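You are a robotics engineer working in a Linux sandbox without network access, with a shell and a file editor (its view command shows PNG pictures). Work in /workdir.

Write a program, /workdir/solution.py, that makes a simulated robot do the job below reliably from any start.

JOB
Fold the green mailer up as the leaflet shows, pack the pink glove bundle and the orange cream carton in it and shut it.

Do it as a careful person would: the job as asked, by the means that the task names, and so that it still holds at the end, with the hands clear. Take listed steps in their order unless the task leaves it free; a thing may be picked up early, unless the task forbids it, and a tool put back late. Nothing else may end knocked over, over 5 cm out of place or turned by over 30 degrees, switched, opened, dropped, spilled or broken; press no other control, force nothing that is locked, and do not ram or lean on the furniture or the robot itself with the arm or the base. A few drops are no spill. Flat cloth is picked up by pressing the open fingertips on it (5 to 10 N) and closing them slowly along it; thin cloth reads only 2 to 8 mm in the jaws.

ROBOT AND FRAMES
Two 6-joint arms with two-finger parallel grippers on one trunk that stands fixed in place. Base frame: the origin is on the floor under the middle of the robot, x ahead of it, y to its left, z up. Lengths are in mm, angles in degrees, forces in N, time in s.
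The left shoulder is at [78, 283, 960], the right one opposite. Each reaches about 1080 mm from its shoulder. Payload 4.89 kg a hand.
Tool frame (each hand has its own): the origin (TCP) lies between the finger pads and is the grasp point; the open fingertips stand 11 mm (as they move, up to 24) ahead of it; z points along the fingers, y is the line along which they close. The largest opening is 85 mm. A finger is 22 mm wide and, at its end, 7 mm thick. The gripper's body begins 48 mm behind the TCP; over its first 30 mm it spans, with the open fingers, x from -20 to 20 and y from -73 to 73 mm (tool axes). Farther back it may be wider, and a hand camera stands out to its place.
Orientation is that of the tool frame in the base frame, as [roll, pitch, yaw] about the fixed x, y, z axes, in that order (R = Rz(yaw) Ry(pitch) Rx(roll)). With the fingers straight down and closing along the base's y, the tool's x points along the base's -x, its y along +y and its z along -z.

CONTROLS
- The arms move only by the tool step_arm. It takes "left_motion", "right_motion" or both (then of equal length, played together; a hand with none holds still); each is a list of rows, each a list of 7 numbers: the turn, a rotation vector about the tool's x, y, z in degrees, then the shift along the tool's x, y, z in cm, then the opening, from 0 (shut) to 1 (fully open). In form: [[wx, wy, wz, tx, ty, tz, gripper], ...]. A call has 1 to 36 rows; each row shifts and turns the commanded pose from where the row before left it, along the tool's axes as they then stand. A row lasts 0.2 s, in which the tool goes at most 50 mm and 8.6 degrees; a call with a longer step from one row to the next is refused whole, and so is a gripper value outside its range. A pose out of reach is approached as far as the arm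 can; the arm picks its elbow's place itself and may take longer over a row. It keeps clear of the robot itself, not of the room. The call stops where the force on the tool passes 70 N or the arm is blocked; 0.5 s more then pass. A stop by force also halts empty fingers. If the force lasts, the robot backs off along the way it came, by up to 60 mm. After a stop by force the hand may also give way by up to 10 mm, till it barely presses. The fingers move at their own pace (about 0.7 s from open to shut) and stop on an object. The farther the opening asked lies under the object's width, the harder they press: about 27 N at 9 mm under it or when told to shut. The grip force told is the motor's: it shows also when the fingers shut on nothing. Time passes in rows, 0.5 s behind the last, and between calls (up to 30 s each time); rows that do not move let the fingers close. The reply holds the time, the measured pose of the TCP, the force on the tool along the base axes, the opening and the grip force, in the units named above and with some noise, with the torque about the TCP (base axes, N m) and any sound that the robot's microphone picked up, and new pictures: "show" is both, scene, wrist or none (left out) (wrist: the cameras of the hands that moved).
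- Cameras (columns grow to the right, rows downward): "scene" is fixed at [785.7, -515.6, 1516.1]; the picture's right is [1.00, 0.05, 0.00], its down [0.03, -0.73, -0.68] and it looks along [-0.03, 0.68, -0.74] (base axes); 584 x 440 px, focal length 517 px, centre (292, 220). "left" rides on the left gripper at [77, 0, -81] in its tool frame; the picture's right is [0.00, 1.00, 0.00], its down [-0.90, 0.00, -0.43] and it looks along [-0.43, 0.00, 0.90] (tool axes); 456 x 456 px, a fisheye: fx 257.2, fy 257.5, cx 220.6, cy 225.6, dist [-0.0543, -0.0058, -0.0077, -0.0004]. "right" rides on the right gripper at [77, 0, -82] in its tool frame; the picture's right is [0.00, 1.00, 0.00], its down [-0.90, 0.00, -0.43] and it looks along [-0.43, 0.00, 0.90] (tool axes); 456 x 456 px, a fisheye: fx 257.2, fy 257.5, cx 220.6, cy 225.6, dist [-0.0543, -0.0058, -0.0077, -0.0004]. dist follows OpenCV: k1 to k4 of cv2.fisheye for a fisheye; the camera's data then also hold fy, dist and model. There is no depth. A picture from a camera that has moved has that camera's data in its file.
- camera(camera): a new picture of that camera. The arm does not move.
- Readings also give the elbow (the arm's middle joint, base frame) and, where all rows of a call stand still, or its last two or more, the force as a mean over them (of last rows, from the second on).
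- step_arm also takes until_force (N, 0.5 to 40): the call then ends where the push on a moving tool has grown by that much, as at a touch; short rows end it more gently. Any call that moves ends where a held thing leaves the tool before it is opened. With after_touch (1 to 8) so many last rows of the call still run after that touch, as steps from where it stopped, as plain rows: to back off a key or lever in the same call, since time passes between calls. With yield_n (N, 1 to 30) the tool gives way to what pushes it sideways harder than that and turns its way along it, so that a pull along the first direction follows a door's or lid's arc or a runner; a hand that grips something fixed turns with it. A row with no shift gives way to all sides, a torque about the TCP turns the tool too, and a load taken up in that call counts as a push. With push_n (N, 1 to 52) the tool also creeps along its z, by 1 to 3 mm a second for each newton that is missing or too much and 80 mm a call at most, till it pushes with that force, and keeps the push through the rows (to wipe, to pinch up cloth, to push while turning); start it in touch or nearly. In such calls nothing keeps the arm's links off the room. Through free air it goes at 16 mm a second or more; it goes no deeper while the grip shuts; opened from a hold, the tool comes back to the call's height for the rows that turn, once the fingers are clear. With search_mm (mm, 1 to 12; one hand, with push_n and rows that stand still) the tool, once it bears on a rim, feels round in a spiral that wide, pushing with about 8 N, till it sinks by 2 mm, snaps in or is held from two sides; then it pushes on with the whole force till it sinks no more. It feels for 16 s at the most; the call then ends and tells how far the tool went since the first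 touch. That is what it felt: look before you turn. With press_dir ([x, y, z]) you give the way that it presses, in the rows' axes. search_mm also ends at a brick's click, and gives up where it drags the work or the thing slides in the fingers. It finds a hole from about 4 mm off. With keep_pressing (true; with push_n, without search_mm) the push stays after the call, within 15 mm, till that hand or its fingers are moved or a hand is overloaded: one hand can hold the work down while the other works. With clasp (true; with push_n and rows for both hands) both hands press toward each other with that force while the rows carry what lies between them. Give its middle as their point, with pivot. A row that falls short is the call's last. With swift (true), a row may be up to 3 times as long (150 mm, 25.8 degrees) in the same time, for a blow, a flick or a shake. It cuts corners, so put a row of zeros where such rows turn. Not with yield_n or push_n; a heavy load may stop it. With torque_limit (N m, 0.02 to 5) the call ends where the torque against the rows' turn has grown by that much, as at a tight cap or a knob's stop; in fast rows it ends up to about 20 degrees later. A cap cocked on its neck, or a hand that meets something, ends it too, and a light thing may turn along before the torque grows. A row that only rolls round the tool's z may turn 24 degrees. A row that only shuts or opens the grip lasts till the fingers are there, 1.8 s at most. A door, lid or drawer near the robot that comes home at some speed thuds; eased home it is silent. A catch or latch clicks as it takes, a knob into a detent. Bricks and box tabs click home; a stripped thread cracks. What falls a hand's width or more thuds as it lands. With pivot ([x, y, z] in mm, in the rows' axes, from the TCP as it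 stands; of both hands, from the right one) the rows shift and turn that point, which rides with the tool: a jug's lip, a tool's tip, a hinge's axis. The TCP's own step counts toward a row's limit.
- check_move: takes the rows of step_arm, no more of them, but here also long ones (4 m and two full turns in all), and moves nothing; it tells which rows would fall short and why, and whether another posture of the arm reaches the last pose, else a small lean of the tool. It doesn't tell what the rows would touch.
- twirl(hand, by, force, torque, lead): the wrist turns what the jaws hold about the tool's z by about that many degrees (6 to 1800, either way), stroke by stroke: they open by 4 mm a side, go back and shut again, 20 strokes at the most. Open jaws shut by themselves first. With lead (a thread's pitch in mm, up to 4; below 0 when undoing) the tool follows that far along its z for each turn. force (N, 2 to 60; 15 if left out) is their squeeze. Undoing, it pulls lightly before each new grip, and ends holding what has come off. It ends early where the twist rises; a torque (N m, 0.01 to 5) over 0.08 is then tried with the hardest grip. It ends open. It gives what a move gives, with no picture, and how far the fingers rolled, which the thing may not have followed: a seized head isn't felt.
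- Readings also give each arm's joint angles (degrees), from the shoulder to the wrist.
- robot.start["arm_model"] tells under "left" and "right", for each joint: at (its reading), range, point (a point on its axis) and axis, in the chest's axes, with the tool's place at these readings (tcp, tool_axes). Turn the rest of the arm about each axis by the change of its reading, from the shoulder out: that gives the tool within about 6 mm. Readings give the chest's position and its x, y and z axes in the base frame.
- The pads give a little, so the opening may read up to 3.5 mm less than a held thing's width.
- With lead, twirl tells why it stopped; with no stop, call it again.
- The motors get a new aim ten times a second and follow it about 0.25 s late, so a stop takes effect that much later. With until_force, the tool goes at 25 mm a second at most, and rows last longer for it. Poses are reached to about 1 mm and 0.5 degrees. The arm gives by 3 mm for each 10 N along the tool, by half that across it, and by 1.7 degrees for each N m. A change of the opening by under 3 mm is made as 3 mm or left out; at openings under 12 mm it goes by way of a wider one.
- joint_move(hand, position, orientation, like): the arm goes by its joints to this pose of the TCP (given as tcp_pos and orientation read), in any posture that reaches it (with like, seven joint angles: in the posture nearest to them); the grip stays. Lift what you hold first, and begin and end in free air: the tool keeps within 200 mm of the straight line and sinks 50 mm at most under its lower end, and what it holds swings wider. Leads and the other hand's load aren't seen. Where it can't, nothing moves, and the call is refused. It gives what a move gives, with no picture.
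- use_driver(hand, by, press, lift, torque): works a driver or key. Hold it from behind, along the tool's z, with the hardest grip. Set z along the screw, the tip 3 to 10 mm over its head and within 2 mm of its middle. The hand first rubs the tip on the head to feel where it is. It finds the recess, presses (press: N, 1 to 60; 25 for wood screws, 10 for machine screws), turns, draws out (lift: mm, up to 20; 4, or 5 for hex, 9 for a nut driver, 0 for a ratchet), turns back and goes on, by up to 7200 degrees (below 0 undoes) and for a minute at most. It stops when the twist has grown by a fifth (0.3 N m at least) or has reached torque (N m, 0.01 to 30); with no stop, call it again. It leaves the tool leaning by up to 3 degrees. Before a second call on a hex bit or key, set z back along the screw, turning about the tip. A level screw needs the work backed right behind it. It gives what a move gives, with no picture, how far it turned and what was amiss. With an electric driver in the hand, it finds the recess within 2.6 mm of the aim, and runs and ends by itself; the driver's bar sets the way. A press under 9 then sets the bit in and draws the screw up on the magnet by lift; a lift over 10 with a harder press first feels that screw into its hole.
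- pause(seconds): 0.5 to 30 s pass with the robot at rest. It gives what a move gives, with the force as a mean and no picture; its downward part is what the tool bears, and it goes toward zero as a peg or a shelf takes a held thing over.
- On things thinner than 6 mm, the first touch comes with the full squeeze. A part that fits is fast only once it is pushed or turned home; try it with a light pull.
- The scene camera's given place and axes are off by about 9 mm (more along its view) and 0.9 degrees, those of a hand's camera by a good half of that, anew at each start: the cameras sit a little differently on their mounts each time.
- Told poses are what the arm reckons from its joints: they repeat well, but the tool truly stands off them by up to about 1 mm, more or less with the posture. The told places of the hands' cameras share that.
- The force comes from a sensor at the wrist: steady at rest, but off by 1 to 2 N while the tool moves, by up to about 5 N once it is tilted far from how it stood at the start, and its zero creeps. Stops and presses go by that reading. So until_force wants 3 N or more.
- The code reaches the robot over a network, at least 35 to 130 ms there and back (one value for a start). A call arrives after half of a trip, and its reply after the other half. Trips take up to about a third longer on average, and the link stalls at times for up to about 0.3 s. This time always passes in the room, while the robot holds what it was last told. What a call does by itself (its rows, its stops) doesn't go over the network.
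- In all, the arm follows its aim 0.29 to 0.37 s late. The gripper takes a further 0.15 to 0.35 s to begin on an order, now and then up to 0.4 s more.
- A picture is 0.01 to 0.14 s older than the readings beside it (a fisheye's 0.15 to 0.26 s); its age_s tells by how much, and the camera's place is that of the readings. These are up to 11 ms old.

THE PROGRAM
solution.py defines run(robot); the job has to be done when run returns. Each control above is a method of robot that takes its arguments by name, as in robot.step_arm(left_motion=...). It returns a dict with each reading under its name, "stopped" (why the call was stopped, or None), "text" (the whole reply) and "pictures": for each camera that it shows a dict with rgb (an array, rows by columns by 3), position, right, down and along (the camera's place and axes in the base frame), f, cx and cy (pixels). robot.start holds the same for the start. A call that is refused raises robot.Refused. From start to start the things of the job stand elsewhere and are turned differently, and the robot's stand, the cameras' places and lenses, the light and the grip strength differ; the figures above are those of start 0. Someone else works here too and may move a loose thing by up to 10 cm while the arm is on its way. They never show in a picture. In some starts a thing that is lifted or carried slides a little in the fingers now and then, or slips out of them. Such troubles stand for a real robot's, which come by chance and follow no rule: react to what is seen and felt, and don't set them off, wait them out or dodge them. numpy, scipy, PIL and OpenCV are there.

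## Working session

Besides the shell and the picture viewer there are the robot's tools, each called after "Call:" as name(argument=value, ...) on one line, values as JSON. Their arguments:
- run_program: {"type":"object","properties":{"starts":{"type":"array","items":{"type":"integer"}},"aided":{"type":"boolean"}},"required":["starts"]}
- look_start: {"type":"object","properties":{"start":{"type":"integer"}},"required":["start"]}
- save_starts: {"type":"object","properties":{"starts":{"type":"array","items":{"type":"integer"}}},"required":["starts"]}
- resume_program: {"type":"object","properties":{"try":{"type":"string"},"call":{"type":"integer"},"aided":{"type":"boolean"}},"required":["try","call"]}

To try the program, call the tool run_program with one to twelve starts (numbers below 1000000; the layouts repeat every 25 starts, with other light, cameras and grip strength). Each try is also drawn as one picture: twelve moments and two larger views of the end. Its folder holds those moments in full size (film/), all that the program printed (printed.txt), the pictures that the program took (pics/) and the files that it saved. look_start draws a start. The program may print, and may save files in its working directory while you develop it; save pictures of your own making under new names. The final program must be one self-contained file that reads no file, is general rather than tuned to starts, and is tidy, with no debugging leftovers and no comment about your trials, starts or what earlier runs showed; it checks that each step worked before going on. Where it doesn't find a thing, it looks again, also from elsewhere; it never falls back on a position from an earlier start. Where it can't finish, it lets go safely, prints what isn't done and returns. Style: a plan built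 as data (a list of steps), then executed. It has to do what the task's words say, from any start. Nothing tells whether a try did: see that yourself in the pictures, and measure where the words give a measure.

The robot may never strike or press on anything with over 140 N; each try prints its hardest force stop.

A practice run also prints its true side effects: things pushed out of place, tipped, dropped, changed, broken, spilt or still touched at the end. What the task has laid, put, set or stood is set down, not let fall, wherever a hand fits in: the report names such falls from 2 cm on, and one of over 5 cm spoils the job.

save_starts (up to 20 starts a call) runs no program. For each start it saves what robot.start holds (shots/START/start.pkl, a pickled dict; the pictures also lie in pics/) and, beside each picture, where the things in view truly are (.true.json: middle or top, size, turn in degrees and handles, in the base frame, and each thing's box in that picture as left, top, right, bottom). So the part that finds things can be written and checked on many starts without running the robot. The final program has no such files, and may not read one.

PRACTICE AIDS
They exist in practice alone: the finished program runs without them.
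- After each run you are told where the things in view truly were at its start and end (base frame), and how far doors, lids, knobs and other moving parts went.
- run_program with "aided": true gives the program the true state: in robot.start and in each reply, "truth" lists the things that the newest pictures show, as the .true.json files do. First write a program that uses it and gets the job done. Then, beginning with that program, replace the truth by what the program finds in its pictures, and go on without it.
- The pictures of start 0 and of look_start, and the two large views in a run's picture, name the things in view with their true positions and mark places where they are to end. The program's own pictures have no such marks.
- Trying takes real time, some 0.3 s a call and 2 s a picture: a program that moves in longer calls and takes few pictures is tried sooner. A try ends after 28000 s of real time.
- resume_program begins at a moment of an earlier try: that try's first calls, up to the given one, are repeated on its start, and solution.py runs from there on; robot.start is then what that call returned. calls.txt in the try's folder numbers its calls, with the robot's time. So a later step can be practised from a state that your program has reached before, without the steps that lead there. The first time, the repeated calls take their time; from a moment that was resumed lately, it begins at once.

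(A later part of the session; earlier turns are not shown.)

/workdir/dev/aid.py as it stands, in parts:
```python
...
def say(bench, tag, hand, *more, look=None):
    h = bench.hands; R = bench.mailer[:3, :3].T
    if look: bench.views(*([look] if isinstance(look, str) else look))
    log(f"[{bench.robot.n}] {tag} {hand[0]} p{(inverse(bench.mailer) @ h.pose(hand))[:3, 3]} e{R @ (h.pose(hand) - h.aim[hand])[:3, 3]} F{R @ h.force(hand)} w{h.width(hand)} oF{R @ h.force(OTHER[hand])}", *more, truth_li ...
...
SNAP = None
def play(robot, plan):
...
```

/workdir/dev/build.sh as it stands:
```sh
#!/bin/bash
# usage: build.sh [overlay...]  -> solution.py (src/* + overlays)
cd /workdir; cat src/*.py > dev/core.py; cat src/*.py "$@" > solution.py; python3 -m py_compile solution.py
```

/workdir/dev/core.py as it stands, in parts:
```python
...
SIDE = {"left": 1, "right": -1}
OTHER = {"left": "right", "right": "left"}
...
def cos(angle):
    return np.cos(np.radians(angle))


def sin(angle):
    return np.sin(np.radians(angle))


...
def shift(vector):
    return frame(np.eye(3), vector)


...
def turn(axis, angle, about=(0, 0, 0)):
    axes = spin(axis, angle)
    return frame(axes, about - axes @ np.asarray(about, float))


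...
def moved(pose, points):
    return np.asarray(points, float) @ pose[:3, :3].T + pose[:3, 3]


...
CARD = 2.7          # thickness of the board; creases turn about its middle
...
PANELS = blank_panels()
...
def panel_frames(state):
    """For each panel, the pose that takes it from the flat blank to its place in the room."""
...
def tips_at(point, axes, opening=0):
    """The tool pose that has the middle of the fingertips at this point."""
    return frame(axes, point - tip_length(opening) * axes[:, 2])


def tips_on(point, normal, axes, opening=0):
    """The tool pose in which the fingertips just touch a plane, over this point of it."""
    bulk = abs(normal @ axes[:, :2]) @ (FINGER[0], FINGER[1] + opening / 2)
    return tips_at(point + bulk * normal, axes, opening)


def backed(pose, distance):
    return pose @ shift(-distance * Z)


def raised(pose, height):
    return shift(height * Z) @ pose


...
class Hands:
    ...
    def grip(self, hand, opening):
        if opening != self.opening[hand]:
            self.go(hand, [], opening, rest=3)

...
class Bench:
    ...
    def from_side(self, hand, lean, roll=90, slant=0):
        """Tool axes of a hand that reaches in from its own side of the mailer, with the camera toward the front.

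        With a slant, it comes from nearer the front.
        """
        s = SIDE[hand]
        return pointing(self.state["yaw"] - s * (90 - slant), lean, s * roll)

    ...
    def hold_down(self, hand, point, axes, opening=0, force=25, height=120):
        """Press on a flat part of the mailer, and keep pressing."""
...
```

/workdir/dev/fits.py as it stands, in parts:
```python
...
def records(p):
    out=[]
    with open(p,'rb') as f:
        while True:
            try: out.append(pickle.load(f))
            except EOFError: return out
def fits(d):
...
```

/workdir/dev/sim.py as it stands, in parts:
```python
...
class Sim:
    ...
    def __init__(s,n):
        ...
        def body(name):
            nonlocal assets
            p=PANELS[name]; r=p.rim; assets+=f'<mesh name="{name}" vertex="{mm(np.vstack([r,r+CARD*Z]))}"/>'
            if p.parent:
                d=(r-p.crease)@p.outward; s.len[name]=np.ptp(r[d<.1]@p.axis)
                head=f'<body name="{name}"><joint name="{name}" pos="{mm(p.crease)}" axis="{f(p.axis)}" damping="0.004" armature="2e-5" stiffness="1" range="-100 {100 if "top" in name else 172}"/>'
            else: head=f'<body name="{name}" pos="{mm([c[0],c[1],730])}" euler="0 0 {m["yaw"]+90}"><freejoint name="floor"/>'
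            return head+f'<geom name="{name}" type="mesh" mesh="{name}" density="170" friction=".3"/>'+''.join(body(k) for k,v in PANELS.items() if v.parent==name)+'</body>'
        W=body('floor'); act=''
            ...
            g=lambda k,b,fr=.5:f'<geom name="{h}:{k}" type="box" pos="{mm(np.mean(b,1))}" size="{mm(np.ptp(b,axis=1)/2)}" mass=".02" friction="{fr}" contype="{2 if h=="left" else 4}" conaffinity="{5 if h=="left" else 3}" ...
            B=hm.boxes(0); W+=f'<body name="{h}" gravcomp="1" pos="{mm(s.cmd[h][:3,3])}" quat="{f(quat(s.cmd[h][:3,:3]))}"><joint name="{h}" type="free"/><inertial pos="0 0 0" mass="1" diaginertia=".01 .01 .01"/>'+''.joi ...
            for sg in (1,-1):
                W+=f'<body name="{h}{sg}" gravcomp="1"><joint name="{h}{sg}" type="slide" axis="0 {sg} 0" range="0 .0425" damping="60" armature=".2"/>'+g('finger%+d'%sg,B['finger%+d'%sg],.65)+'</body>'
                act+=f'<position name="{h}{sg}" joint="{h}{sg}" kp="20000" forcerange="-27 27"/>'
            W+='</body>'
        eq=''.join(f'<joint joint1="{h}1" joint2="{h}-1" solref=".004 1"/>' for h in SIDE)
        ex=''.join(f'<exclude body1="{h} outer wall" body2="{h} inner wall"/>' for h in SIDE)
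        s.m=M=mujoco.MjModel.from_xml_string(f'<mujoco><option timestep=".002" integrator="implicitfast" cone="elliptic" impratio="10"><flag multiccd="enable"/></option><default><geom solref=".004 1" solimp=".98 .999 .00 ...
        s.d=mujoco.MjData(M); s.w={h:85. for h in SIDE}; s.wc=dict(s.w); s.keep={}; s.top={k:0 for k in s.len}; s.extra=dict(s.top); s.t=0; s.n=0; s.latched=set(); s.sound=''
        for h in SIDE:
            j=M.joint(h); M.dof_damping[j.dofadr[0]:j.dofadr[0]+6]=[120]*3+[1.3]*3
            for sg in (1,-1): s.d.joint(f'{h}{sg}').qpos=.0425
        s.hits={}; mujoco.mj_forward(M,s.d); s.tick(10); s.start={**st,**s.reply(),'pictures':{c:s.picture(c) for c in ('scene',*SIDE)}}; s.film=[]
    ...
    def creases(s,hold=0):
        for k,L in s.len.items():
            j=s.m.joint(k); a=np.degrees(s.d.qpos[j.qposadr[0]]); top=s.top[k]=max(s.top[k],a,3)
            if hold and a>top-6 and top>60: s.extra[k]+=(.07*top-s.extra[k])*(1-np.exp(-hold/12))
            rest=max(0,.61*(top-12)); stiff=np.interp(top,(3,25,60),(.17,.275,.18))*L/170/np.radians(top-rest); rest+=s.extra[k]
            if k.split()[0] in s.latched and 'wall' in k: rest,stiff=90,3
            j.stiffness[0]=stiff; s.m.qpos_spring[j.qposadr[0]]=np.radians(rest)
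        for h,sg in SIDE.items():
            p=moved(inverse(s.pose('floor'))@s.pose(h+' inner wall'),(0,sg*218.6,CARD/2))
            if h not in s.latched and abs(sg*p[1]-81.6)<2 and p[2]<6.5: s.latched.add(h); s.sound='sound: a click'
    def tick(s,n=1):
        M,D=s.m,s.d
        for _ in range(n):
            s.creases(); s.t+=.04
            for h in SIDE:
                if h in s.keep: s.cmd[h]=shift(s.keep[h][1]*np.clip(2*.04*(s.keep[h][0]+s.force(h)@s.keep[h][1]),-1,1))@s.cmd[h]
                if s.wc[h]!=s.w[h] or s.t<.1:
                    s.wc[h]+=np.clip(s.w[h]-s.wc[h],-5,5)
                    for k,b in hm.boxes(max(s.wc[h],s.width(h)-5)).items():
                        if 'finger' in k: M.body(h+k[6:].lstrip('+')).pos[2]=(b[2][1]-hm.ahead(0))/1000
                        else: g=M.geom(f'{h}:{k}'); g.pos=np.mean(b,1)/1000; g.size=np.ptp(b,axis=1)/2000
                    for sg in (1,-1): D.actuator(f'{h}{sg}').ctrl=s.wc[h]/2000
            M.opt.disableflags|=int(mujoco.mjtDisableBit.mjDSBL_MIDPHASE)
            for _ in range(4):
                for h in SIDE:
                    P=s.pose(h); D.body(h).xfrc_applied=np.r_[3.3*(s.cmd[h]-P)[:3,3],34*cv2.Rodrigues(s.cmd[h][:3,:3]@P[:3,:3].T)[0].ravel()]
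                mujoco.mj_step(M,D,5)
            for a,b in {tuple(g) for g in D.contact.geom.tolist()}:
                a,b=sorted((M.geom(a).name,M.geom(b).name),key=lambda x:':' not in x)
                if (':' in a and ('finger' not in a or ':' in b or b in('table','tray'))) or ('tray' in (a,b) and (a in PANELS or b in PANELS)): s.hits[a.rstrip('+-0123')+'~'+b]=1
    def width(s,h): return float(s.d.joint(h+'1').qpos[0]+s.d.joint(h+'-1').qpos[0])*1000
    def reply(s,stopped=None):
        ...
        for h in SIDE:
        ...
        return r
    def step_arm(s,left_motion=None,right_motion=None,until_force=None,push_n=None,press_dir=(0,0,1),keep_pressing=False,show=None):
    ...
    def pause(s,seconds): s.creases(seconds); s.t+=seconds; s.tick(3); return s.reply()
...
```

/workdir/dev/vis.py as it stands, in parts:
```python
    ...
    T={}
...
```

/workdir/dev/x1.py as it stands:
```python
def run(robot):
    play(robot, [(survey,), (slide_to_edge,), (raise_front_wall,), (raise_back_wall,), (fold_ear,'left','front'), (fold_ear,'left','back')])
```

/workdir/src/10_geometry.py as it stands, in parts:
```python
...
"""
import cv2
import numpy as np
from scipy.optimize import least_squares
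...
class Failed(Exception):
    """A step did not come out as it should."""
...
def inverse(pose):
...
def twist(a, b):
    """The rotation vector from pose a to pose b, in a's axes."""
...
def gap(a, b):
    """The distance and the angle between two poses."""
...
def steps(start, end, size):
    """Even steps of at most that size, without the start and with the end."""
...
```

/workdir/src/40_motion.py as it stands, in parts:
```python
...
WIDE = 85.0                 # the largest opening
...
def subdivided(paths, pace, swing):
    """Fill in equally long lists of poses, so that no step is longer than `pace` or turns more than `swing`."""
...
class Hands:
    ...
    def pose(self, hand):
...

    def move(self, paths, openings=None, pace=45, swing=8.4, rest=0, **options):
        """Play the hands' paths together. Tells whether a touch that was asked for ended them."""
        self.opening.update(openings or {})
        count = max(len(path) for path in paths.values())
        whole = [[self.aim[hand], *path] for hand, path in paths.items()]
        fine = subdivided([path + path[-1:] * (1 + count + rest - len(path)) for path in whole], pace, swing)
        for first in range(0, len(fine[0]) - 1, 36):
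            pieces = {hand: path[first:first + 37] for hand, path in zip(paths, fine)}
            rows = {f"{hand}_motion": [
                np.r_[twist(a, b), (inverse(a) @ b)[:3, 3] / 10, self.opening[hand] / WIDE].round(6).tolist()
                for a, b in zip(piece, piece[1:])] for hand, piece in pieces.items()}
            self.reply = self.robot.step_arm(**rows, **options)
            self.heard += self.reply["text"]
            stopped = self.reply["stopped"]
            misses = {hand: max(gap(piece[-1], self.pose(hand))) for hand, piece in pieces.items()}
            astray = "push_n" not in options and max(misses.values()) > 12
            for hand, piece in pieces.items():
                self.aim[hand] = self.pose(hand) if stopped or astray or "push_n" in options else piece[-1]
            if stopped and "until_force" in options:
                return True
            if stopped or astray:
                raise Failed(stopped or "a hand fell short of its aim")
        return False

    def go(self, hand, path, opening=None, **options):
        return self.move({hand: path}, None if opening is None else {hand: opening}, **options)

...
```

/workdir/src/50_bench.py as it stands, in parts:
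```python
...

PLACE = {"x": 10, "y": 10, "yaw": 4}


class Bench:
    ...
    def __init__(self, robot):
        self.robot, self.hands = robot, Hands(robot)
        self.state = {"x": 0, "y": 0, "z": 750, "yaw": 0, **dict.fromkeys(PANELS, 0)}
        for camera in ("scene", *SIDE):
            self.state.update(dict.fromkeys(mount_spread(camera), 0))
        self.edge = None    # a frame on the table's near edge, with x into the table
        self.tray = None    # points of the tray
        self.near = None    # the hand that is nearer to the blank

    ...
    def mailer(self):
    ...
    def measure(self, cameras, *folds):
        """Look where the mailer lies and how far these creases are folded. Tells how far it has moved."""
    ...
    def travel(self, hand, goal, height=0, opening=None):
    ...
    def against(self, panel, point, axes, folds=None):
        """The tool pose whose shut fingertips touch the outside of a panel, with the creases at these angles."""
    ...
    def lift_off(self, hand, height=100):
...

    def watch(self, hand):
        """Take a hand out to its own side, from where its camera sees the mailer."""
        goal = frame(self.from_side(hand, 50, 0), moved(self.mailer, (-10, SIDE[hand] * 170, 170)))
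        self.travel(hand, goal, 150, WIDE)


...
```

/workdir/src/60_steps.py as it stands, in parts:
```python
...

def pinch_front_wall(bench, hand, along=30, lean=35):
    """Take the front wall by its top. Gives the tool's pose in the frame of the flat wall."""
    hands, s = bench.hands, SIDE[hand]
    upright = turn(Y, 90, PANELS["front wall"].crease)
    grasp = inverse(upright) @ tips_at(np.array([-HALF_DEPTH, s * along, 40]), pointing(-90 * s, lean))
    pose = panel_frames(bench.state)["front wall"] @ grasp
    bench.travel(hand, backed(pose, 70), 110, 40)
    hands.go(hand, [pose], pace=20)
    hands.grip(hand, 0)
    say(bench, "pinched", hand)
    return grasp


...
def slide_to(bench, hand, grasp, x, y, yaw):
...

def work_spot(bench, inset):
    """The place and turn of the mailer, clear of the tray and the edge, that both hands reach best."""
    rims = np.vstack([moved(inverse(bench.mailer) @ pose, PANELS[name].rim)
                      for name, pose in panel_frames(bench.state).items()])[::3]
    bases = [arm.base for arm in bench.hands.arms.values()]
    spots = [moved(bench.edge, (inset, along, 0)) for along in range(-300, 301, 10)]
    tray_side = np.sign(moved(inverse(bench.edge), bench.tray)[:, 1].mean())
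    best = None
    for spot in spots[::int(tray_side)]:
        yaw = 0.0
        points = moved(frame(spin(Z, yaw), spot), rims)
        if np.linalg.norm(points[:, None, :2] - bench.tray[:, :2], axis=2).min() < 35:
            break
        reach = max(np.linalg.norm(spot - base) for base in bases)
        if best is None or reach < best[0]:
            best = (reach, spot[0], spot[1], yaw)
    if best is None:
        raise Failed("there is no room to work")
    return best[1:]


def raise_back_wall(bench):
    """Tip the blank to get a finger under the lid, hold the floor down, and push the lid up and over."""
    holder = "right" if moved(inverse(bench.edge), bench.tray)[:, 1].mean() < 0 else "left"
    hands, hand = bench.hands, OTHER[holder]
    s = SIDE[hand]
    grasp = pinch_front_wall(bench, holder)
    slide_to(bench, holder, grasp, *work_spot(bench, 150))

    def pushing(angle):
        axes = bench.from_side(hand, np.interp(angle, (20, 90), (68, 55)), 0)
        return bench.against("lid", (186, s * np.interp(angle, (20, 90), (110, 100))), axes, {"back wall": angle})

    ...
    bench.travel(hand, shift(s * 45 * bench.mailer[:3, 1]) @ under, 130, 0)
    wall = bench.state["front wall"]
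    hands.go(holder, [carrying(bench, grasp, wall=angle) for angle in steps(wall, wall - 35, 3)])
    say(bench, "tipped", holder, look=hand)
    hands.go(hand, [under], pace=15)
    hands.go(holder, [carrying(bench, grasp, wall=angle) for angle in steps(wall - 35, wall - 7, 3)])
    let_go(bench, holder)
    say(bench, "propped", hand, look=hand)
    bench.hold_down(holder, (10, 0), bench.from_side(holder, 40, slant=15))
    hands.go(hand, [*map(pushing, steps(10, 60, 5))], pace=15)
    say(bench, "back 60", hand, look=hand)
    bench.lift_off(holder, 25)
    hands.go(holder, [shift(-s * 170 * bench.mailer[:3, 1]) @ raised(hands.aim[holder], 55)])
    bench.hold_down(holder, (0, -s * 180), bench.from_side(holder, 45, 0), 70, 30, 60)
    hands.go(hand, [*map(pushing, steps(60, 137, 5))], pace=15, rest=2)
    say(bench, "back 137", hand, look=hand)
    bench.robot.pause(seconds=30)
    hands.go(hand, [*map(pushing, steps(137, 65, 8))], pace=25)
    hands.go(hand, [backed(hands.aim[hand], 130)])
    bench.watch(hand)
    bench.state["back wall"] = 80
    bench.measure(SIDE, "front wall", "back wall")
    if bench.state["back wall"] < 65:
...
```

View /workdir/tmp/a.png

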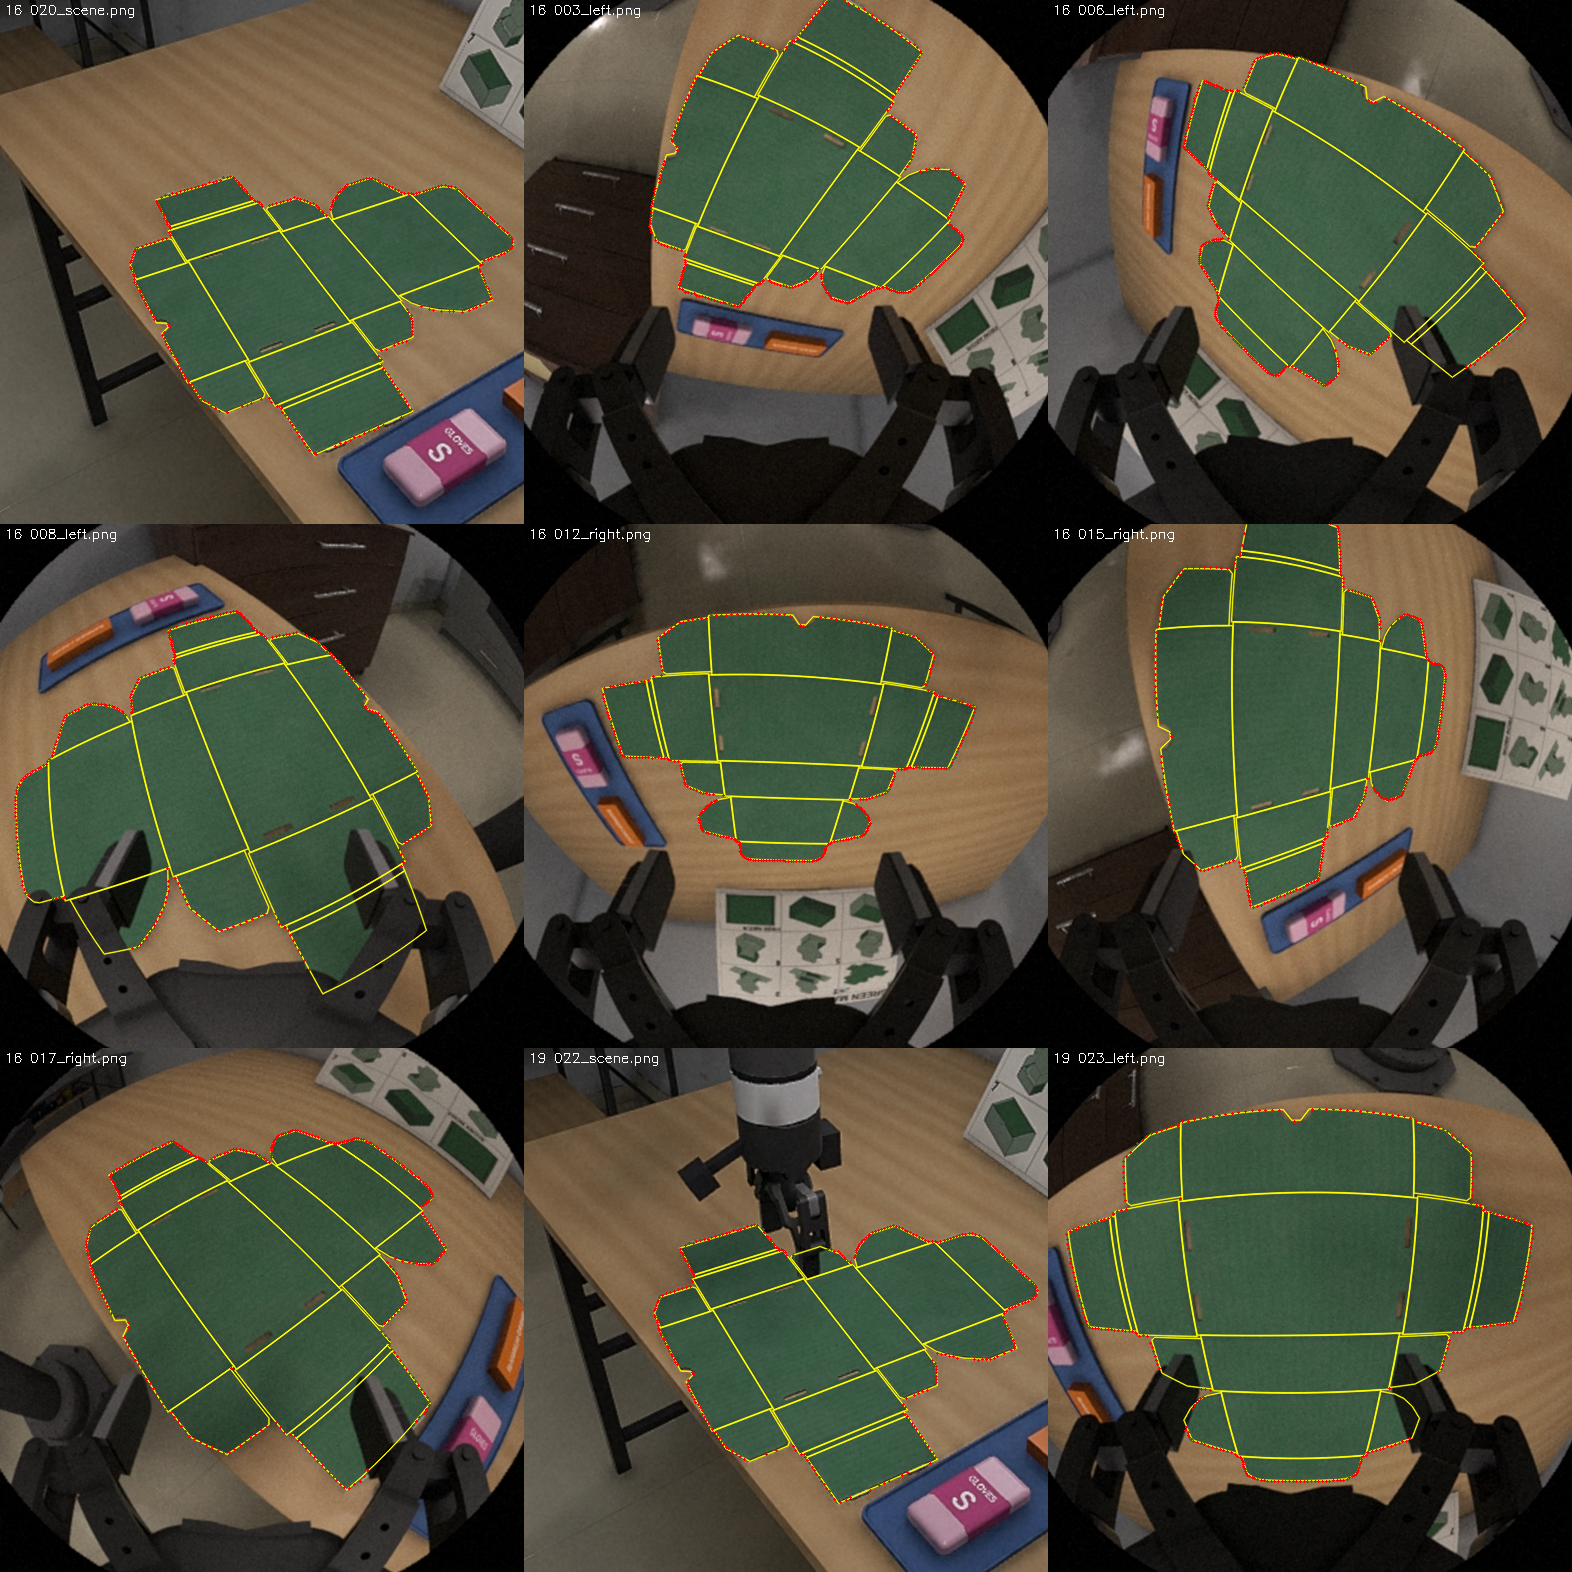

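```bash
cd /workdir && python3 - <<'E'
p='src/40_motion.py'; s=open(p).read()
a=s.index('        for first in range(0, len(fine[0])'); b=s.index('    def go(self')
s=s[:a]+'''        while len(fine[0]) > 1:
            pieces = {hand: path[:37] for hand, path in zip(paths, fine)}
            rows = {f"{hand}_motion": [
                np.r_[twist(a, b), (inverse(a) @ b)[:3, 3] / 10, self.opening[hand] / WIDE].round(6).tolist()
                for a, b in zip(piece, piece[1:])] for hand, piece in pieces.items()}
            self.reply = self.robot.step_arm(**rows, **options)
            self.heard += self.reply["text"]
            stopped = self.reply["stopped"]
            misses = [max(gap(piece[-1], self.pose(hand))) for hand, piece in pieces.items()]
            astray = "push_n" not in options and max(misses) > 15
            for hand, piece in pieces.items():
                self.aim[hand] = self.pose(hand) if stopped or astray or "push_n" in options else piece[-1]
            if stopped and "left the tool" in stopped and not laden:
                row = int(re.search(r"\\d+|$", stopped).group() or 1)
                fine = subdivided([[self.aim[hand], *path[row:]] for hand, path in zip(paths, fine)], pace, swing)
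            elif stopped and "until_force" in options:
                return True
            elif stopped or astray:
                raise Failed(stopped or "a hand fell short of its aim")
            else:
                fine = [path[36:] for path in fine]
        return False

'''+s[b:]
s=s.replace('swing=8.4, rest=0, **options','swing=8.4, rest=0, laden=False, **options')
open(p,'w').write(s)
p='src/10_geometry.py'; s=open(p).read(); s=s.replace('import cv2\n','import re\n\nimport cv2\n'); open(p,'w').write(s)
p='src/60_steps.py'; s=open(p).read()
s=s.replace('bench.hold_down(holder, (10, 0), bench.from_side(holder, 40, slant=15))','bench.hold_down(holder, (-10, 0), bench.from_side(holder, 35, slant=15))')
s=s.replace('''    hands.go(hand, [*map(pushing, steps(10, 60, 5))], pace=15)
    say(bench, "back 60", hand, look=hand)
''','''    hands.go(hand, [*map(pushing, steps(10, 30, 5))], pace=15, rest=1)
    say(bench, "back 30", hand, look=hand)
    hands.go(hand, [*map(pushing, steps(30, 92, 5))], pace=15, rest=1)
    say(bench, "back 92", hand, look=hand)
    hands.go(hand, [*map(pushing, steps(92, 42, 8))], pace=20, rest=1)
    say(bench, "back 42", hand, look=hand)
''').replace('steps(60, 137, 5)','steps(42, 137, 5)').replace('(110, 100)','(112, 112)')
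open(p,'w').write(s)
E
dev/build.sh dev/aid.py dev/x1.py; python3 dev/sim.py 14; tail -n +17 tmp/sim/14/log.txt
```

```text
[56] back 30 l p[175.8 134.6  63.3] e[ 0.3  0.5 -0.6] F[ 0.5  1.5 -2.3] w-0.0 oF[ 1.1 -1.5 24.1] TRUE 648,167,730 y-0 t0 bw=25 fw=82 llw=17 l=3
[58] back 92 l p[ 61.5 132.  145.2] e[0.4 0.2 0.2] F[1.3 0.5 0.8] w-0.0 oF[-0.  -1.3 24.8] TRUE 648,167,730 y-0 t0 bw=88 fw=82 llw=9 l=2
[60] back 42 l p[161.9 133.8  88.5] e[ 0.  0. -0.] F[ 0.  0. -0.] w-0.0 oF[-0.5 -2.1 25.3] TRUE 648,166,730 y-0 t0 bw=43 fw=82 llw=5
[61] lifted r p[-13.5 -13.3  43.9] e[-0.3  0.5 -7.6] F[0. 0. 0.] w-0.0 oF[ 0.  0. -0.] 
[67] back 137 l p[-29.  132.1 113.4] e[0.3 0.2 0.3] F[0.5 0.9 1.4] w-0.0 oF[-0.9 -0.2 28.1] TRUE 640,166,730 y2 t0 bw=128 fw=82 llw=12 l=2
[74] seen 640.3,165.9,730.1 y2.0 fw=81.6 bw=77.8 misfit 0.000 0.002 0.000 TRUE 640,166,730 y2 t0 bw=78 fw=82 llw=5
== [74] t=165 done raise_back_wall
[78] left front ear 45 l p[-39.6 138.3  41.1] e[-0.6  0.7 -0. ] F[-2.1  2.  -0.4] w-0.0 oF[ 0.5 -0.4 33.5] TRUE 645,166,732 y0 t1 bw=78 fw=97 lfe=23 llw=5
[80] left front ear 90 l p[-18.7 111.4  44.1] e[-0.2  0.5 -0. ] F[-0.4  1.8  0.2] w-0.0 oF[ 0.8 -0.9 27. ] TRUE 648,165,733 y-0 t1 bw=78 fw=88 lfe=88 llw=5
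[82] left front ear 130 l p[-20.3  86.3  43.9] e[0.2 0.7 0.1] F[0.8 2.4 0.3] w-0.1 oF[ 0.2 -1.1 31.6] TRUE 646,165,730 y0 t0 bw=78 fw=76 lfe=136 llw=5
[84] left front ear 155 l p[-28.1  73.6  42.9] e[0.4 0.4 0.2] F[1.2 1.  1.1] w0.0 oF[ 0.  -1.4 30.9] TRUE 645,165,730 y1 t0 bw=78 fw=71 lfe=156 llw=5
[88] left front ear free l p[  2.7 228.2 149.3] e[ 0. -0.  0.] F[0. 0. 0.] w-0.0 oF[-0.3 -0.6 30.7] TRUE 645,165,730 y1 t0 bw=78 fw=82 lfe=95 llw=5
== [88] t=189 done fold_ear left front
   [90] stopped force over 70 N
Traceback (most recent call last):
  File "/workdir/solution.py", line 877, in play
    step(bench, *args); snapshot(bench)
    ~~~~^^^^^^^^^^^^^^
  File "/workdir/solution.py", line 820, in fold_ear
    hands.go(hand, [pushing(-15)], pace=20)
    ~~~~~~~~^^^^^^^^^^^^^^^^^^^^^^^^^^^^^^^
  File "/workdir/solution.py", line 518, in go
    return self.move({hand: path}, None if opening is None else {hand: opening}, **options)
           ~~~~~~~~~^^^^^^^^^^^^^^^^^^^^^^^^^^^^^^^^^^^^^^^^^^^^^^^^^^^^^^^^^^^^^^^^^^^^^^^
  File "/workdir/solution.py", line 512, in move
    raise Failed(stopped or "a hand fell short of its aim")
sol.Failed: force over 70 N
```

```bash
cd /workdir && sed -i 's/timestep=".002"/timestep=".001"/; s/mujoco.mj_step(M,D,5)/mujoco.mj_step(M,D,10)/; s/solimp=".98 .999 .0005"/solimp=".95 .995 .0005"/' dev/sim.py && time python3 dev/sim.py 14; tail -n +21 tmp/sim/14/log.txt
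```

```text
[67] back 137 l p[-29.1 131.9 113.5] e[0.2 0.  0.3] F[1.6 0.3 0.2] w-0.0 oF[-1.3  0.  32.5] TRUE 640,164,730 y2 t0 bw=129 fw=82 llw=7 l=2
[74] seen 639.8,164.1,730.1 y2.5 fw=81.9 bw=78.6 misfit 0.000 0.000 0.000 TRUE 640,164,730 y2 t0 bw=79 fw=82
== [74] t=165 done raise_back_wall
[78] left front ear 45 l p[-39.4 138.2  41.1] e[-0.6  0.6 -0. ] F[-1.9  1.9 -0.1] w-0.0 oF[ 0.3 -0.5 30. ] TRUE 646,164,732 y1 t1 bw=79 fw=97 lfe=21
[80] left front ear 90 l p[-18.5 111.5  44. ] e[-0.2  0.6 -0. ] F[0.3 2.  0.6] w-0.0 oF[ 1.8 -0.9 29.7] TRUE 648,163,732 y-0 t1 bw=79 fw=88 lfe=88
[82] left front ear 130 l p[-20.1  86.3  43.8] e[0.3 0.7 0. ] F[0.8 2.4 0.1] w-0.1 oF[-0.2 -1.6 30.2] TRUE 647,163,730 y0 t0 bw=79 fw=74 lfe=136
[84] left front ear 155 l p[-28.   73.6  42.7] e[0.4 0.3 0.1] F[ 1.3  1.4 -0.2] w-0.0 oF[-0.7 -1.8 31.1] TRUE 645,163,730 y1 t0 bw=79 fw=70 lfe=155
[88] left front ear free l p[  2.8 228.2 149.2] e[ 0. -0.  0.] F[0. 0. 0.] w0.0 oF[ 1.3 -0.  27. ] TRUE 644,163,730 y1 t0 bw=79 fw=82 lfe=95
== [88] t=189 done fold_ear left front
[92] left back ear 45 l p[ 40.3 137.7  41.8] e[-0.  0.  0.] F[0. 0. 0.] w-0.0 oF[-1.2 -4.  31.8] TRUE 638,155,730 y3 t0 bw=79 fw=82 lfe=95
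[94] left back ear 90 l p[ 19.8 110.9  45.9] e[-0.  0.  0.] F[0. 0. 0.] w0.0 oF[-0.7 -1.6 33. ] TRUE 638,155,730 y2 t0 bw=79 fw=82 lfe=95
[96] left back ear 130 l p[22.  85.4 45.4] e[-0.  0.  0.] F[0. 0. 0.] w-0.0 oF[ 1.1 -0.2 25.1] TRUE 639,155,730 y2 t0 bw=79 fw=82 lfe=95
[98] left back ear 155 l p[30.1 73.1 43.8] e[-0.  0.  0.] F[0. 0. 0.] w0.0 oF[-0.6 -0.5 31.1] TRUE 639,155,730 y2 t0 bw=79 fw=82 lfe=95
[102] left back ear free l p[ -1.3 228.2 150.7] e[ 0. -0.  0.] F[0. 0. 0.] w0.0 oF[-0.3 -0.2 30.5] TRUE 639,155,730 y2 t0 bw=79 fw=82 lfe=95
== [102] t=211 done fold_ear left back
real	0m29.822s
user	0m29.523s
sys	0m0.144s
```

Call:
run_program(starts=[14], aided=true)

```text
start 14: the program ran to its end; ended at 196 s after 75 calls; force stops 0; side effects: mailer right inner is still touched; picture: runs/013_start14/film.png
truly, at the start (base frame, mm): green mailer middle [692.0, 109.0, 731.0], turned -53.0 degrees; pink glove bundle middle [896.0, -92.0, 743.0], turned -47.0 degrees; green mailer inside top [696.0, 112.0, 733.0], turned -53.0 degrees; orange cream carton middle [998.0, 5.0, 743.0], turned -47.0 degrees; green mailer left back ear middle [697.0, 249.0, 731.0], turned to 0.0 degrees (shut 90.0, open 0.0); green mailer left lid wing middle [773.0, 294.0, 731.0], turned to 0.0 degrees (shut 90.0, open 0.0); green mailer left wall top middle [600.0, 234.0, 731.0], turned to 0.0 degrees (shut 90.0, open 0.0); green mailer left outer wall middle [621.0, 206.0, 731.0], turned to -0.0 degrees (shut 90.0, open 0.0); green mailer left inner wall middle [580.0, 261.0, 731.0], turned to 0.0 degrees (shut 90.0, open 0.0); green mailer back wall middle [763.0, 162.0, 731.0], turned to -0.0 degrees (shut 90.0, open 0.0); green mailer lid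 middle [833.0, 213.0, 731.0], turned to -0.0 degrees (shut 90.0, open 0.0); green mailer tuck flap middle [899.0, 262.0, 731.0], turned to -0.0 degrees (shut 90.0, open 0.0); green mailer left front ear middle [557.0, 146.0, 731.0], turned to -0.0 degrees (shut 90.0, open 0.0); green mailer right lid wing middle [893.0, 133.0, 731.0], turned to 0.0 degrees (shut 90.0, open 0.0); green mailer right back ear middle [827.0, 72.0, 731.0], turned to 0.0 degrees (shut 90.0, open 0.0); green mailer front wall middle [622.0, 57.0, 731.0], turned to 0.0 degrees (shut 90.0, open 0.0)
truly, at the end (base frame, mm): green mailer middle [659.0, 173.0, 732.0], turned -91.0 degrees; pink glove bundle middle [896.0, -92.0, 743.0], turned -47.0 degrees; green mailer inside top [663.0, 173.0, 733.0], turned -91.0 degrees; orange cream carton middle [998.0, 5.0, 743.0], turned -47.0 degrees; green mailer right inner wall middle [655.0, -16.0, 731.0], turned to 0.2 degrees (shut 90.0, open 0.0); green mailer right wall top middle [656.0, 18.0, 731.0], turned to -0.2 degrees (shut 90.0, open 0.0); green mailer right outer wall middle [656.0, 53.0, 732.0], turned to -0.0 degrees (shut 90.0, open 0.0); green mailer right front ear middle [592.0, 65.0, 761.0], turned to 0.0 degrees (shut 90.0, open 0.0); green mailer right back ear middle [743.0, 61.0, 732.0], turned to 0.1 degrees (shut 90.0, open 0.0); green mailer left front ear middle [597.0, 284.0, 761.0], turned to 0.0 degrees (shut 90.0, open 0.0); green mailer left wall top middle [662.0, 328.0, 732.0], turned to 0.0 degrees (shut 90.0, open 0.0); green mailer left inner wall middle [663.0, 362.0, 732.0], turned to 0.0 degrees (shut 90.0, open 0.0); green mailer left outer wall middle [661.0, 293.0, 732.0], turned to 0.3 degrees (shut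 90.0, open 0.0); green mailer right lid wing middle [832.0, 69.0, 732.0], turned to 0.0 degrees (shut 90.0, open 0.0); green mailer front wall middle [594.0, 174.0, 762.0], turned to 75.2 degrees (shut 90.0, open 0.0); green mailer left back ear middle [748.0, 281.0, 732.0], turned to 0.3 degrees (shut 90.0, open 0.0)
truly, parts that move: green mailer left back ear turns from 90 (shut) to 0 (open) degrees: 0 at the start, 0 to 0.3 on the way, 0.3 at the end; green mailer left lid wing turns from 90 (shut) to 0 (open) degrees: 0 at the start, 0 to 0.3 on the way, -0 at the end; green mailer left wall top turns from 90 (shut) to 0 (open) degrees: 0 at the start, 0 to 0 on the way, 0 at the end; green mailer left outer wall turns from 90 (shut) to 0 (open) degrees: -0 at the start, -0 to 0.3 on the way, 0.3 at the end; green mailer left inner wall turns from 90 (shut) to 0 (open) degrees: 0 at the start, 0 to 0 on the way, 0 at the end; green mailer back wall turns from 90 (shut) to 0 (open) degrees: -0 at the start, -0.1 to 0.1 on the way, -0 at the end; green mailer lid turns from 90 (shut) to 0 (open) degrees: -0 at the start, -0 to 0.4 on the way, -0 at the end; green mailer tuck flap turns from 90 (shut) to 0 (open) degrees: -0 at the start, -0 to -0 on the way, 0 at the end
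```

```bash
cd /workdir; cat runs/013_start14/log.txt | tail -n +7
```

```text
   [23] stopped stopped in row 3 (left hand): the held thing left the tool; the commanded pose is now the measured one
[24] lifted l p[-51.8  31.   53.5] e[0.3 0.2 0.5] F[ 0.1 -0.4  0.1] w85.3 oF[ 0.3  0.9 -0.4] 
[27] seen 633.3,94.5,730.1 y41.5 misfit 0.000 0.003 TRUE 633,95,731 y41 t0 
== [27] t=40 done slide_to_edge
[32] front r p[-40.  -35.3  55.1] e[ 0.3 -0.2 -0.1] F[-5.6  2.1  1.8] w0.0 oF[-2.2  0.8 30.4] 
[36] lifted l p[ 14.8  45.7 111.9] e[ -0.1  -1.8 -12.6] F[-0.1 -2.5  0.7] w0.0 oF[-1.9  1.3  0.9] 
[40] seen 634.1,94.7,730.1 y41.4 fw=82.0 misfit 0.000 0.002 0.009 TRUE 634,96,732 y41 t0 fw=79
== [40] t=99 done raise_front_wall
[43] pinched r p[-64.2 -43.3  58. ] e[ 0.5  0.6 -1.3] F[0.1 2.3 2. ] w2.9 oF[ 0.5 -4.7  1.7] 
[47] tipped r p[-96.6 -43.2  43.6] e[-0.2  0.7 -0.5] F[-3.2 -0.2  1.5] w2.9 oF[ 1.3 -3.   4. ] TRUE 657,174,732 y0 t0 fw=47
[52] propped l p[186.2 133.   22.8] e[0.2 0.6 0.5] F[ 1.1 -1.9  6.5] w0.0 oF[-2.5  0.3  1.8] TRUE 659,173,732 y-1 t0 fw=75
[57] back 30 l p[175.4 134.5  63.7] e[-0.2  0.4 -0.2] F[ 0.9 -2.4  2.9] w0.0 oF[-7.6 -2.5 24.9] TRUE 659,173,731 y-1 t0 fw=75
[59] back 92 l p[ 61.1 131.8 144.5] e[-0.  -0.  -0.5] F[ 1.7 -2.3  2.7] w0.0 oF[-6.8 -2.1 24.2] TRUE 659,173,731 y-1 t0 fw=75
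[61] back 42 l p[162.2 133.6  88.3] e[ 0.3 -0.1 -0.2] F[ 0.8 -2.6  2.9] w0.0 oF[-7.4 -2.1 24.9] TRUE 659,173,731 y-1 t0 fw=75
[62] lifted r p[-12.8 -11.5  36.1] e[  0.1   0.7 -12.6] F[-2.8  0.4  1.2] w0.0 oF[ 0.8 -3.   3.3] 
[68] back 137 l p[-29.3 131.5 113.2] e[ 0.  -0.3  0.1] F[ 1.7 -2.3  3. ] w0.0 oF[-6.1  0.8 29.6] TRUE 659,173,732 y-1 t0 fw=75
[75] seen 658.7,172.4,730.1 y-1.1 fw=77.0 bw=0.3 misfit 0.004 0.002 0.002 TRUE 659,173,732 y-1 t0 fw=75
Traceback (most recent call last):
  File "solution.py", line 877, in play
    step(bench, *args); snapshot(bench)
    ~~~~^^^^^^^^^^^^^^
  File "solution.py", line 807, in raise_back_wall
    raise Failed("the back wall does not stand")
<run_path>.Failed: the back wall does not stand
```

```bash
cd /workdir
cat > dev/snap.py <<'E'
import sys,pickle,base64; sys.path.insert(0,'/workdir/dev')
from fits import records
R=records(sys.argv[1]+'/snaps.pkl'); r=[x for x in R if x[0]==int(sys.argv[2])][-1]
open('/workdir/tmp/snap.py','w').write('SNAP=%r\n'%base64.b64encode(pickle.dumps(r)))
E
python3 - <<'E'
p='dev/sim.py'; s=open(p).read()
s=s.replace("rest+=s.extra[k]\n","rest+=s.extra[k]\n            if top>30: stiff*=.22+.78*np.clip((a-rest)/(top-rest),0,1)**3\n")
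s=s.replace('density="170"','density="200"')
open(p,'w').write(s)
p='src/50_bench.py'; s=open(p).read()
s=s.replace('''        self.near = None ''','''        self.grasps = {}    # for a hand that pinches the mailer: the panel, and the tool's pose on the flat blank
        self.near = None ''')
s=s.replace('''    def watch(self, hand):''','''    def pinch(self, hand, panel, height=110):
        """Take the front wall by its top or the lid by its upper corner."""
        hands, s = self.hands, SIDE[hand]
        (x, y), lean = GRASPS[panel]
        along = -PANELS[panel].outward * cos(lean) - s * Y * sin(lean)
        across = PANELS[panel].outward * sin(lean) - s * Y * cos(lean)
        grasp = tips_at(np.array([x, s * y, CARD / 2]), np.transpose([across, np.cross(along, across), along]))
        self.grasps[hand] = panel, grasp
        self.travel(hand, backed(self.carrying(hand), 90), height, 50)
        hands.go(hand, [self.carrying(hand)], pace=20)
        hands.grip(hand, 0)
        say(self, "pinched", hand)
        if not 1 < hands.width(hand) < 6:
            raise Failed(f"the {panel} is not between the fingers")

    def carrying(self, hand, changes=None):
        """The pose of a pinching hand, were the mailer's state changed so."""
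        panel, grasp = self.grasps[hand]
        return panel_frames({**self.state, **(changes or {})})[panel] @ grasp

    def bend(self, hand, crease, angle, **options):
        """Turn the pinched panel about a crease."""
        path = [self.carrying(hand, {crease: part}) for part in steps(self.state[crease], angle, 5)]
        self.hands.go(hand, path, **options)
        self.state[crease] = angle

    def let_go(self, hand):
        self.hands.grip(hand, 50)
        self.hands.go(hand, [backed(self.hands.aim[hand], 100)], pace=25)
        del self.grasps[hand]

    def watch(self, hand):''')
s=s.replace('''"yaw": 4}
''','''"yaw": 4}
GRASPS = {"front wall": ((-94, 30), 35), "lid": ((210, 48), 65)}    # fingertips on the left half, and lean
''')
open(p,'w').write(s)
p='src/60_steps.py'; s=open(p).read()
a=s.index('def pinch_front_wall'); b=s.index('def work_spot'); c=s.index('def raise_back_wall')
s=s[:a]+'''def slide_to(bench, hand, x, y, yaw):
    """Slide the pinched mailer over the table."""
    start = bench.mailer
    held = inverse(start) @ bench.carrying(hand)
    bench.state.update(x=x, y=y, yaw=yaw)
    path = [raised(pose @ held, 3) for pose in subdivided([[start, bench.mailer]], 20, 5)[0]]
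    bench.hands.go(hand, path + [bench.mailer @ held], pace=20)


'''+s[b:c]+'''def slip_under(bench, hand, point, axes, roll):
    """Tip the pinched mailer sideways, lay the free fingertips under its raised side and let it down on them."""
    hands, holder, s = bench.hands, OTHER[hand], SIDE[hand]
    under = tips_on(moved(bench.mailer, (*point, 3)), Z, axes)
    bench.travel(hand, shift(s * 45 * bench.mailer[:3, 1]) @ under, 130, 0)
    level = hands.aim[holder]
    far_end = moved(bench.mailer, (0, -s * (218 if bench.state[f"{holder} outer wall"] < 45 else 90), 0))
    tipping = [turn(bench.mailer[:3, 0], s * angle, far_end) @ level for angle in steps(0, roll, 2)]
    hands.go(holder, tipping)
    say(bench, "tipped", holder, look=hand)
    hands.go(hand, [under], pace=15)
    hands.go(holder, [*tipping[::-1], level])


def raise_back_wall(bench):
    """Push the lid up from below while the floor is held, then take it and bend the back wall well over."""
    holder = "right" if moved(inverse(bench.edge), bench.tray)[:, 1].mean() < 0 else "left"
    hands, hand = bench.hands, OTHER[holder]
    s = SIDE[hand]
    bench.pinch(holder, "front wall")
    slide_to(bench, holder, *work_spot(bench, 130))
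    bench.measure(SIDE, "front wall")

    def pushing(angle):
        axes = bench.from_side(hand, np.interp(angle, (20, 90), (68, 60)), 0)
        return bench.against("lid", (186, s * 112), axes, {"back wall": angle})

    slip_under(bench, hand, (186, s * 108), pushing(0)[:3, :3], 10)
    bench.let_go(holder)
    say(bench, "propped", hand, look=hand)
    bench.hold_down(holder, (-12, 0), bench.from_side(holder, 35, slant=20))
    hands.go(hand, [*map(pushing, steps(10, 30, 5))], pace=15, rest=1)
    say(bench, "back 30", hand, look=hand)
    hands.go(hand, [*map(pushing, steps(30, 98, 5))], pace=15, rest=1)
    say(bench, "back 98", hand, look=hand)
    bench.robot.pause(seconds=10)
    hands.go(hand, [*map(pushing, steps(98, 35, 8))], pace=20, rest=1)
    hands.go(hand, [backed(hands.aim[hand], 80)])
    bench.state["back wall"] = 45
    bench.measure([hand], "back wall")
    bench.pinch(hand, "lid")
    bench.lift_off(holder)
    bench.watch(holder)
    for angle in (90, 120, 137):
        bench.bend(hand, "back wall", angle, rest=1)
        say(bench, f"back {angle}", hand, look=holder)
    bench.robot.pause(seconds=30)
    bench.bend(hand, "back wall", 87)
    bench.measure(SIDE, "front wall", "back wall")


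def fold_ear(bench, hand, wall, top=160):
    """Push an ear round and well past square, while the other hand holds its wall upright."""
    hands, holder, s, ear = bench.hands, OTHER[hand], SIDE[hand], f"{hand} {wall} ear"
    end, handle = (1, "lid") if wall == "back" else (-1, "front wall")
    if bench.grasps.get(holder, [None])[0] != handle:
        for busy in list(bench.grasps):
            bench.let_go(busy)
            bench.watch(busy)
        bench.measure(SIDE, "front wall", "back wall")
        bench.pinch(holder, handle)
        bench.bend(holder, f"{wall} wall", 87)
        bench.measure(SIDE, "front wall", "back wall")

    def pushing(angle):
        axes = bench.from_side(hand, 45, slant=np.interp(angle, (20, 110), (0, 28)) * (end > 0))
        return bench.against(ear, (end * 84, s * 121), axes, {ear: angle})

    bench.travel(hand, shift(s * 60 * bench.mailer[:3, 1]) @ pushing(-15), 150, 0)
    hands.go(hand, [pushing(-15)], pace=20, rest=1)
    say(bench, f"{ear} start", hand)
    for a, b in ((-15, 40), (40, 130), (130, top)):
        hands.go(hand, [*map(pushing, steps(a, b, 10))], pace=9, rest=2)
        say(bench, f"{ear} {b}", hand, look=hand)
    bench.robot.pause(seconds=10)
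    hands.go(hand, [*map(pushing, steps(top, 70, 15))], pace=14)
    hands.go(hand, [backed(hands.aim[hand], 100)])
    bench.watch(hand)
    bench.state[ear] = 90
    say(bench, f"{ear} free", hand, look=hand)


'''
open(p,'w').write(s)
E
cat > dev/x1.py <<'E'
PLAN = [(survey,), (slide_to_edge,), (raise_front_wall,), (raise_back_wall,), (fold_ear,'right','back'), (fold_ear,'left','back'), (fold_ear,'left','front'), (fold_ear,'right','front')]
def run(robot):
    play(robot, PLAN[3:] if SNAP else PLAN)
E
dev/build.sh dev/aid.py dev/x1.py; python3 dev/sim.py 14; tail -n +14 tmp/sim/14/log.txt
```

```text
[42] pinched r p[-65.  -43.9  58. ] e[ 0.  0. -0.] F[-0.1 -0.2  0.9] w2.2 oF[0. 0. 0.] 
[46] seen 634.2,151.7,730.1 y0.1 fw=81.7 misfit 0.000 0.000 0.000 TRUE 635,151,731 y0 t0 fw=81
[49] tipped r p[-64.5 -57.4  87.2] e[ 0.  0. -0.] F[-1.8 -1.9 -0.5] w2.2 oF[0. 0. 0.] TRUE 634,148,765 y1 t10 fw=78
[54] propped l p[186.  130.5  22.2] e[ 0.   0.  -0.1] F[ 0.   0.  -0.3] w-0.0 oF[0. 0. 0.] TRUE 632,150,742 y-0 t5 fw=81
   !! [57] HIT right:palm~right front ear
   !! [58] HIT right:palm~right front ear
[59] back 30 l p[176.2 134.6  63.2] e[ 0.6  0.3 -0.4] F[ 0.9  0.9 -2. ] w-0.0 oF[ 0.5 -0.6 25.3] TRUE 633,150,730 y-1 t0 bw=26 fw=79 llw=12 l=3
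   !! [60] HIT right:palm~right front ear
[61] back 98 l p[ 48.9 133.1 143.4] e[0.4 0.1 0.3] F[1.3 0.2 1.1] w-0.1 oF[-0.7 -0.8 25.7] TRUE 632,150,730 y-0 t0 bw=94 fw=78 llw=7 l=2
   !! [62] HIT right:palm~right front ear
   !! [63] HIT right:palm~right front ear
   !! [64] HIT right:palm~right front ear
[66] seen 632.2,149.9,730.1 y-0.5 bw=27.3 misfit 0.000 0.000 TRUE 632,150,730 y-0 t0 bw=27 fw=79
Traceback (most recent call last):
  File "/workdir/solution.py", line 905, in play
    step(bench, *args); snapshot(bench)
    ~~~~^^^^^^^^^^^^^^
  File "/workdir/solution.py", line 817, in raise_back_wall
    bench.pinch(hand, "lid")
    ~~~~~~~~~~~^^^^^^^^^^^^^
  File "/workdir/solution.py", line 628, in pinch
    self.travel(hand, backed(self.carrying(hand), 90), height, 50)
    ~~~~~~~~~~~^^^^^^^^^^^^^^^^^^^^^^^^^^^^^^^^^^^^^^^^^^^^^^^^^^^
  File "/workdir/solution.py", line 590, in travel
    self.hands.travel(hand, goal, self.state["z"] + height, opening)
    ~~~~~~~~~~~~~~~~~^^^^^^^^^^^^^^^^^^^^^^^^^^^^^^^^^^^^^^^^^^^^^^^
  File "/workdir/solution.py", line 542, in travel
    raise Failed(f"the {hand} hand cannot reach its next place")
sol.Failed: the left hand cannot reach its next place
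```

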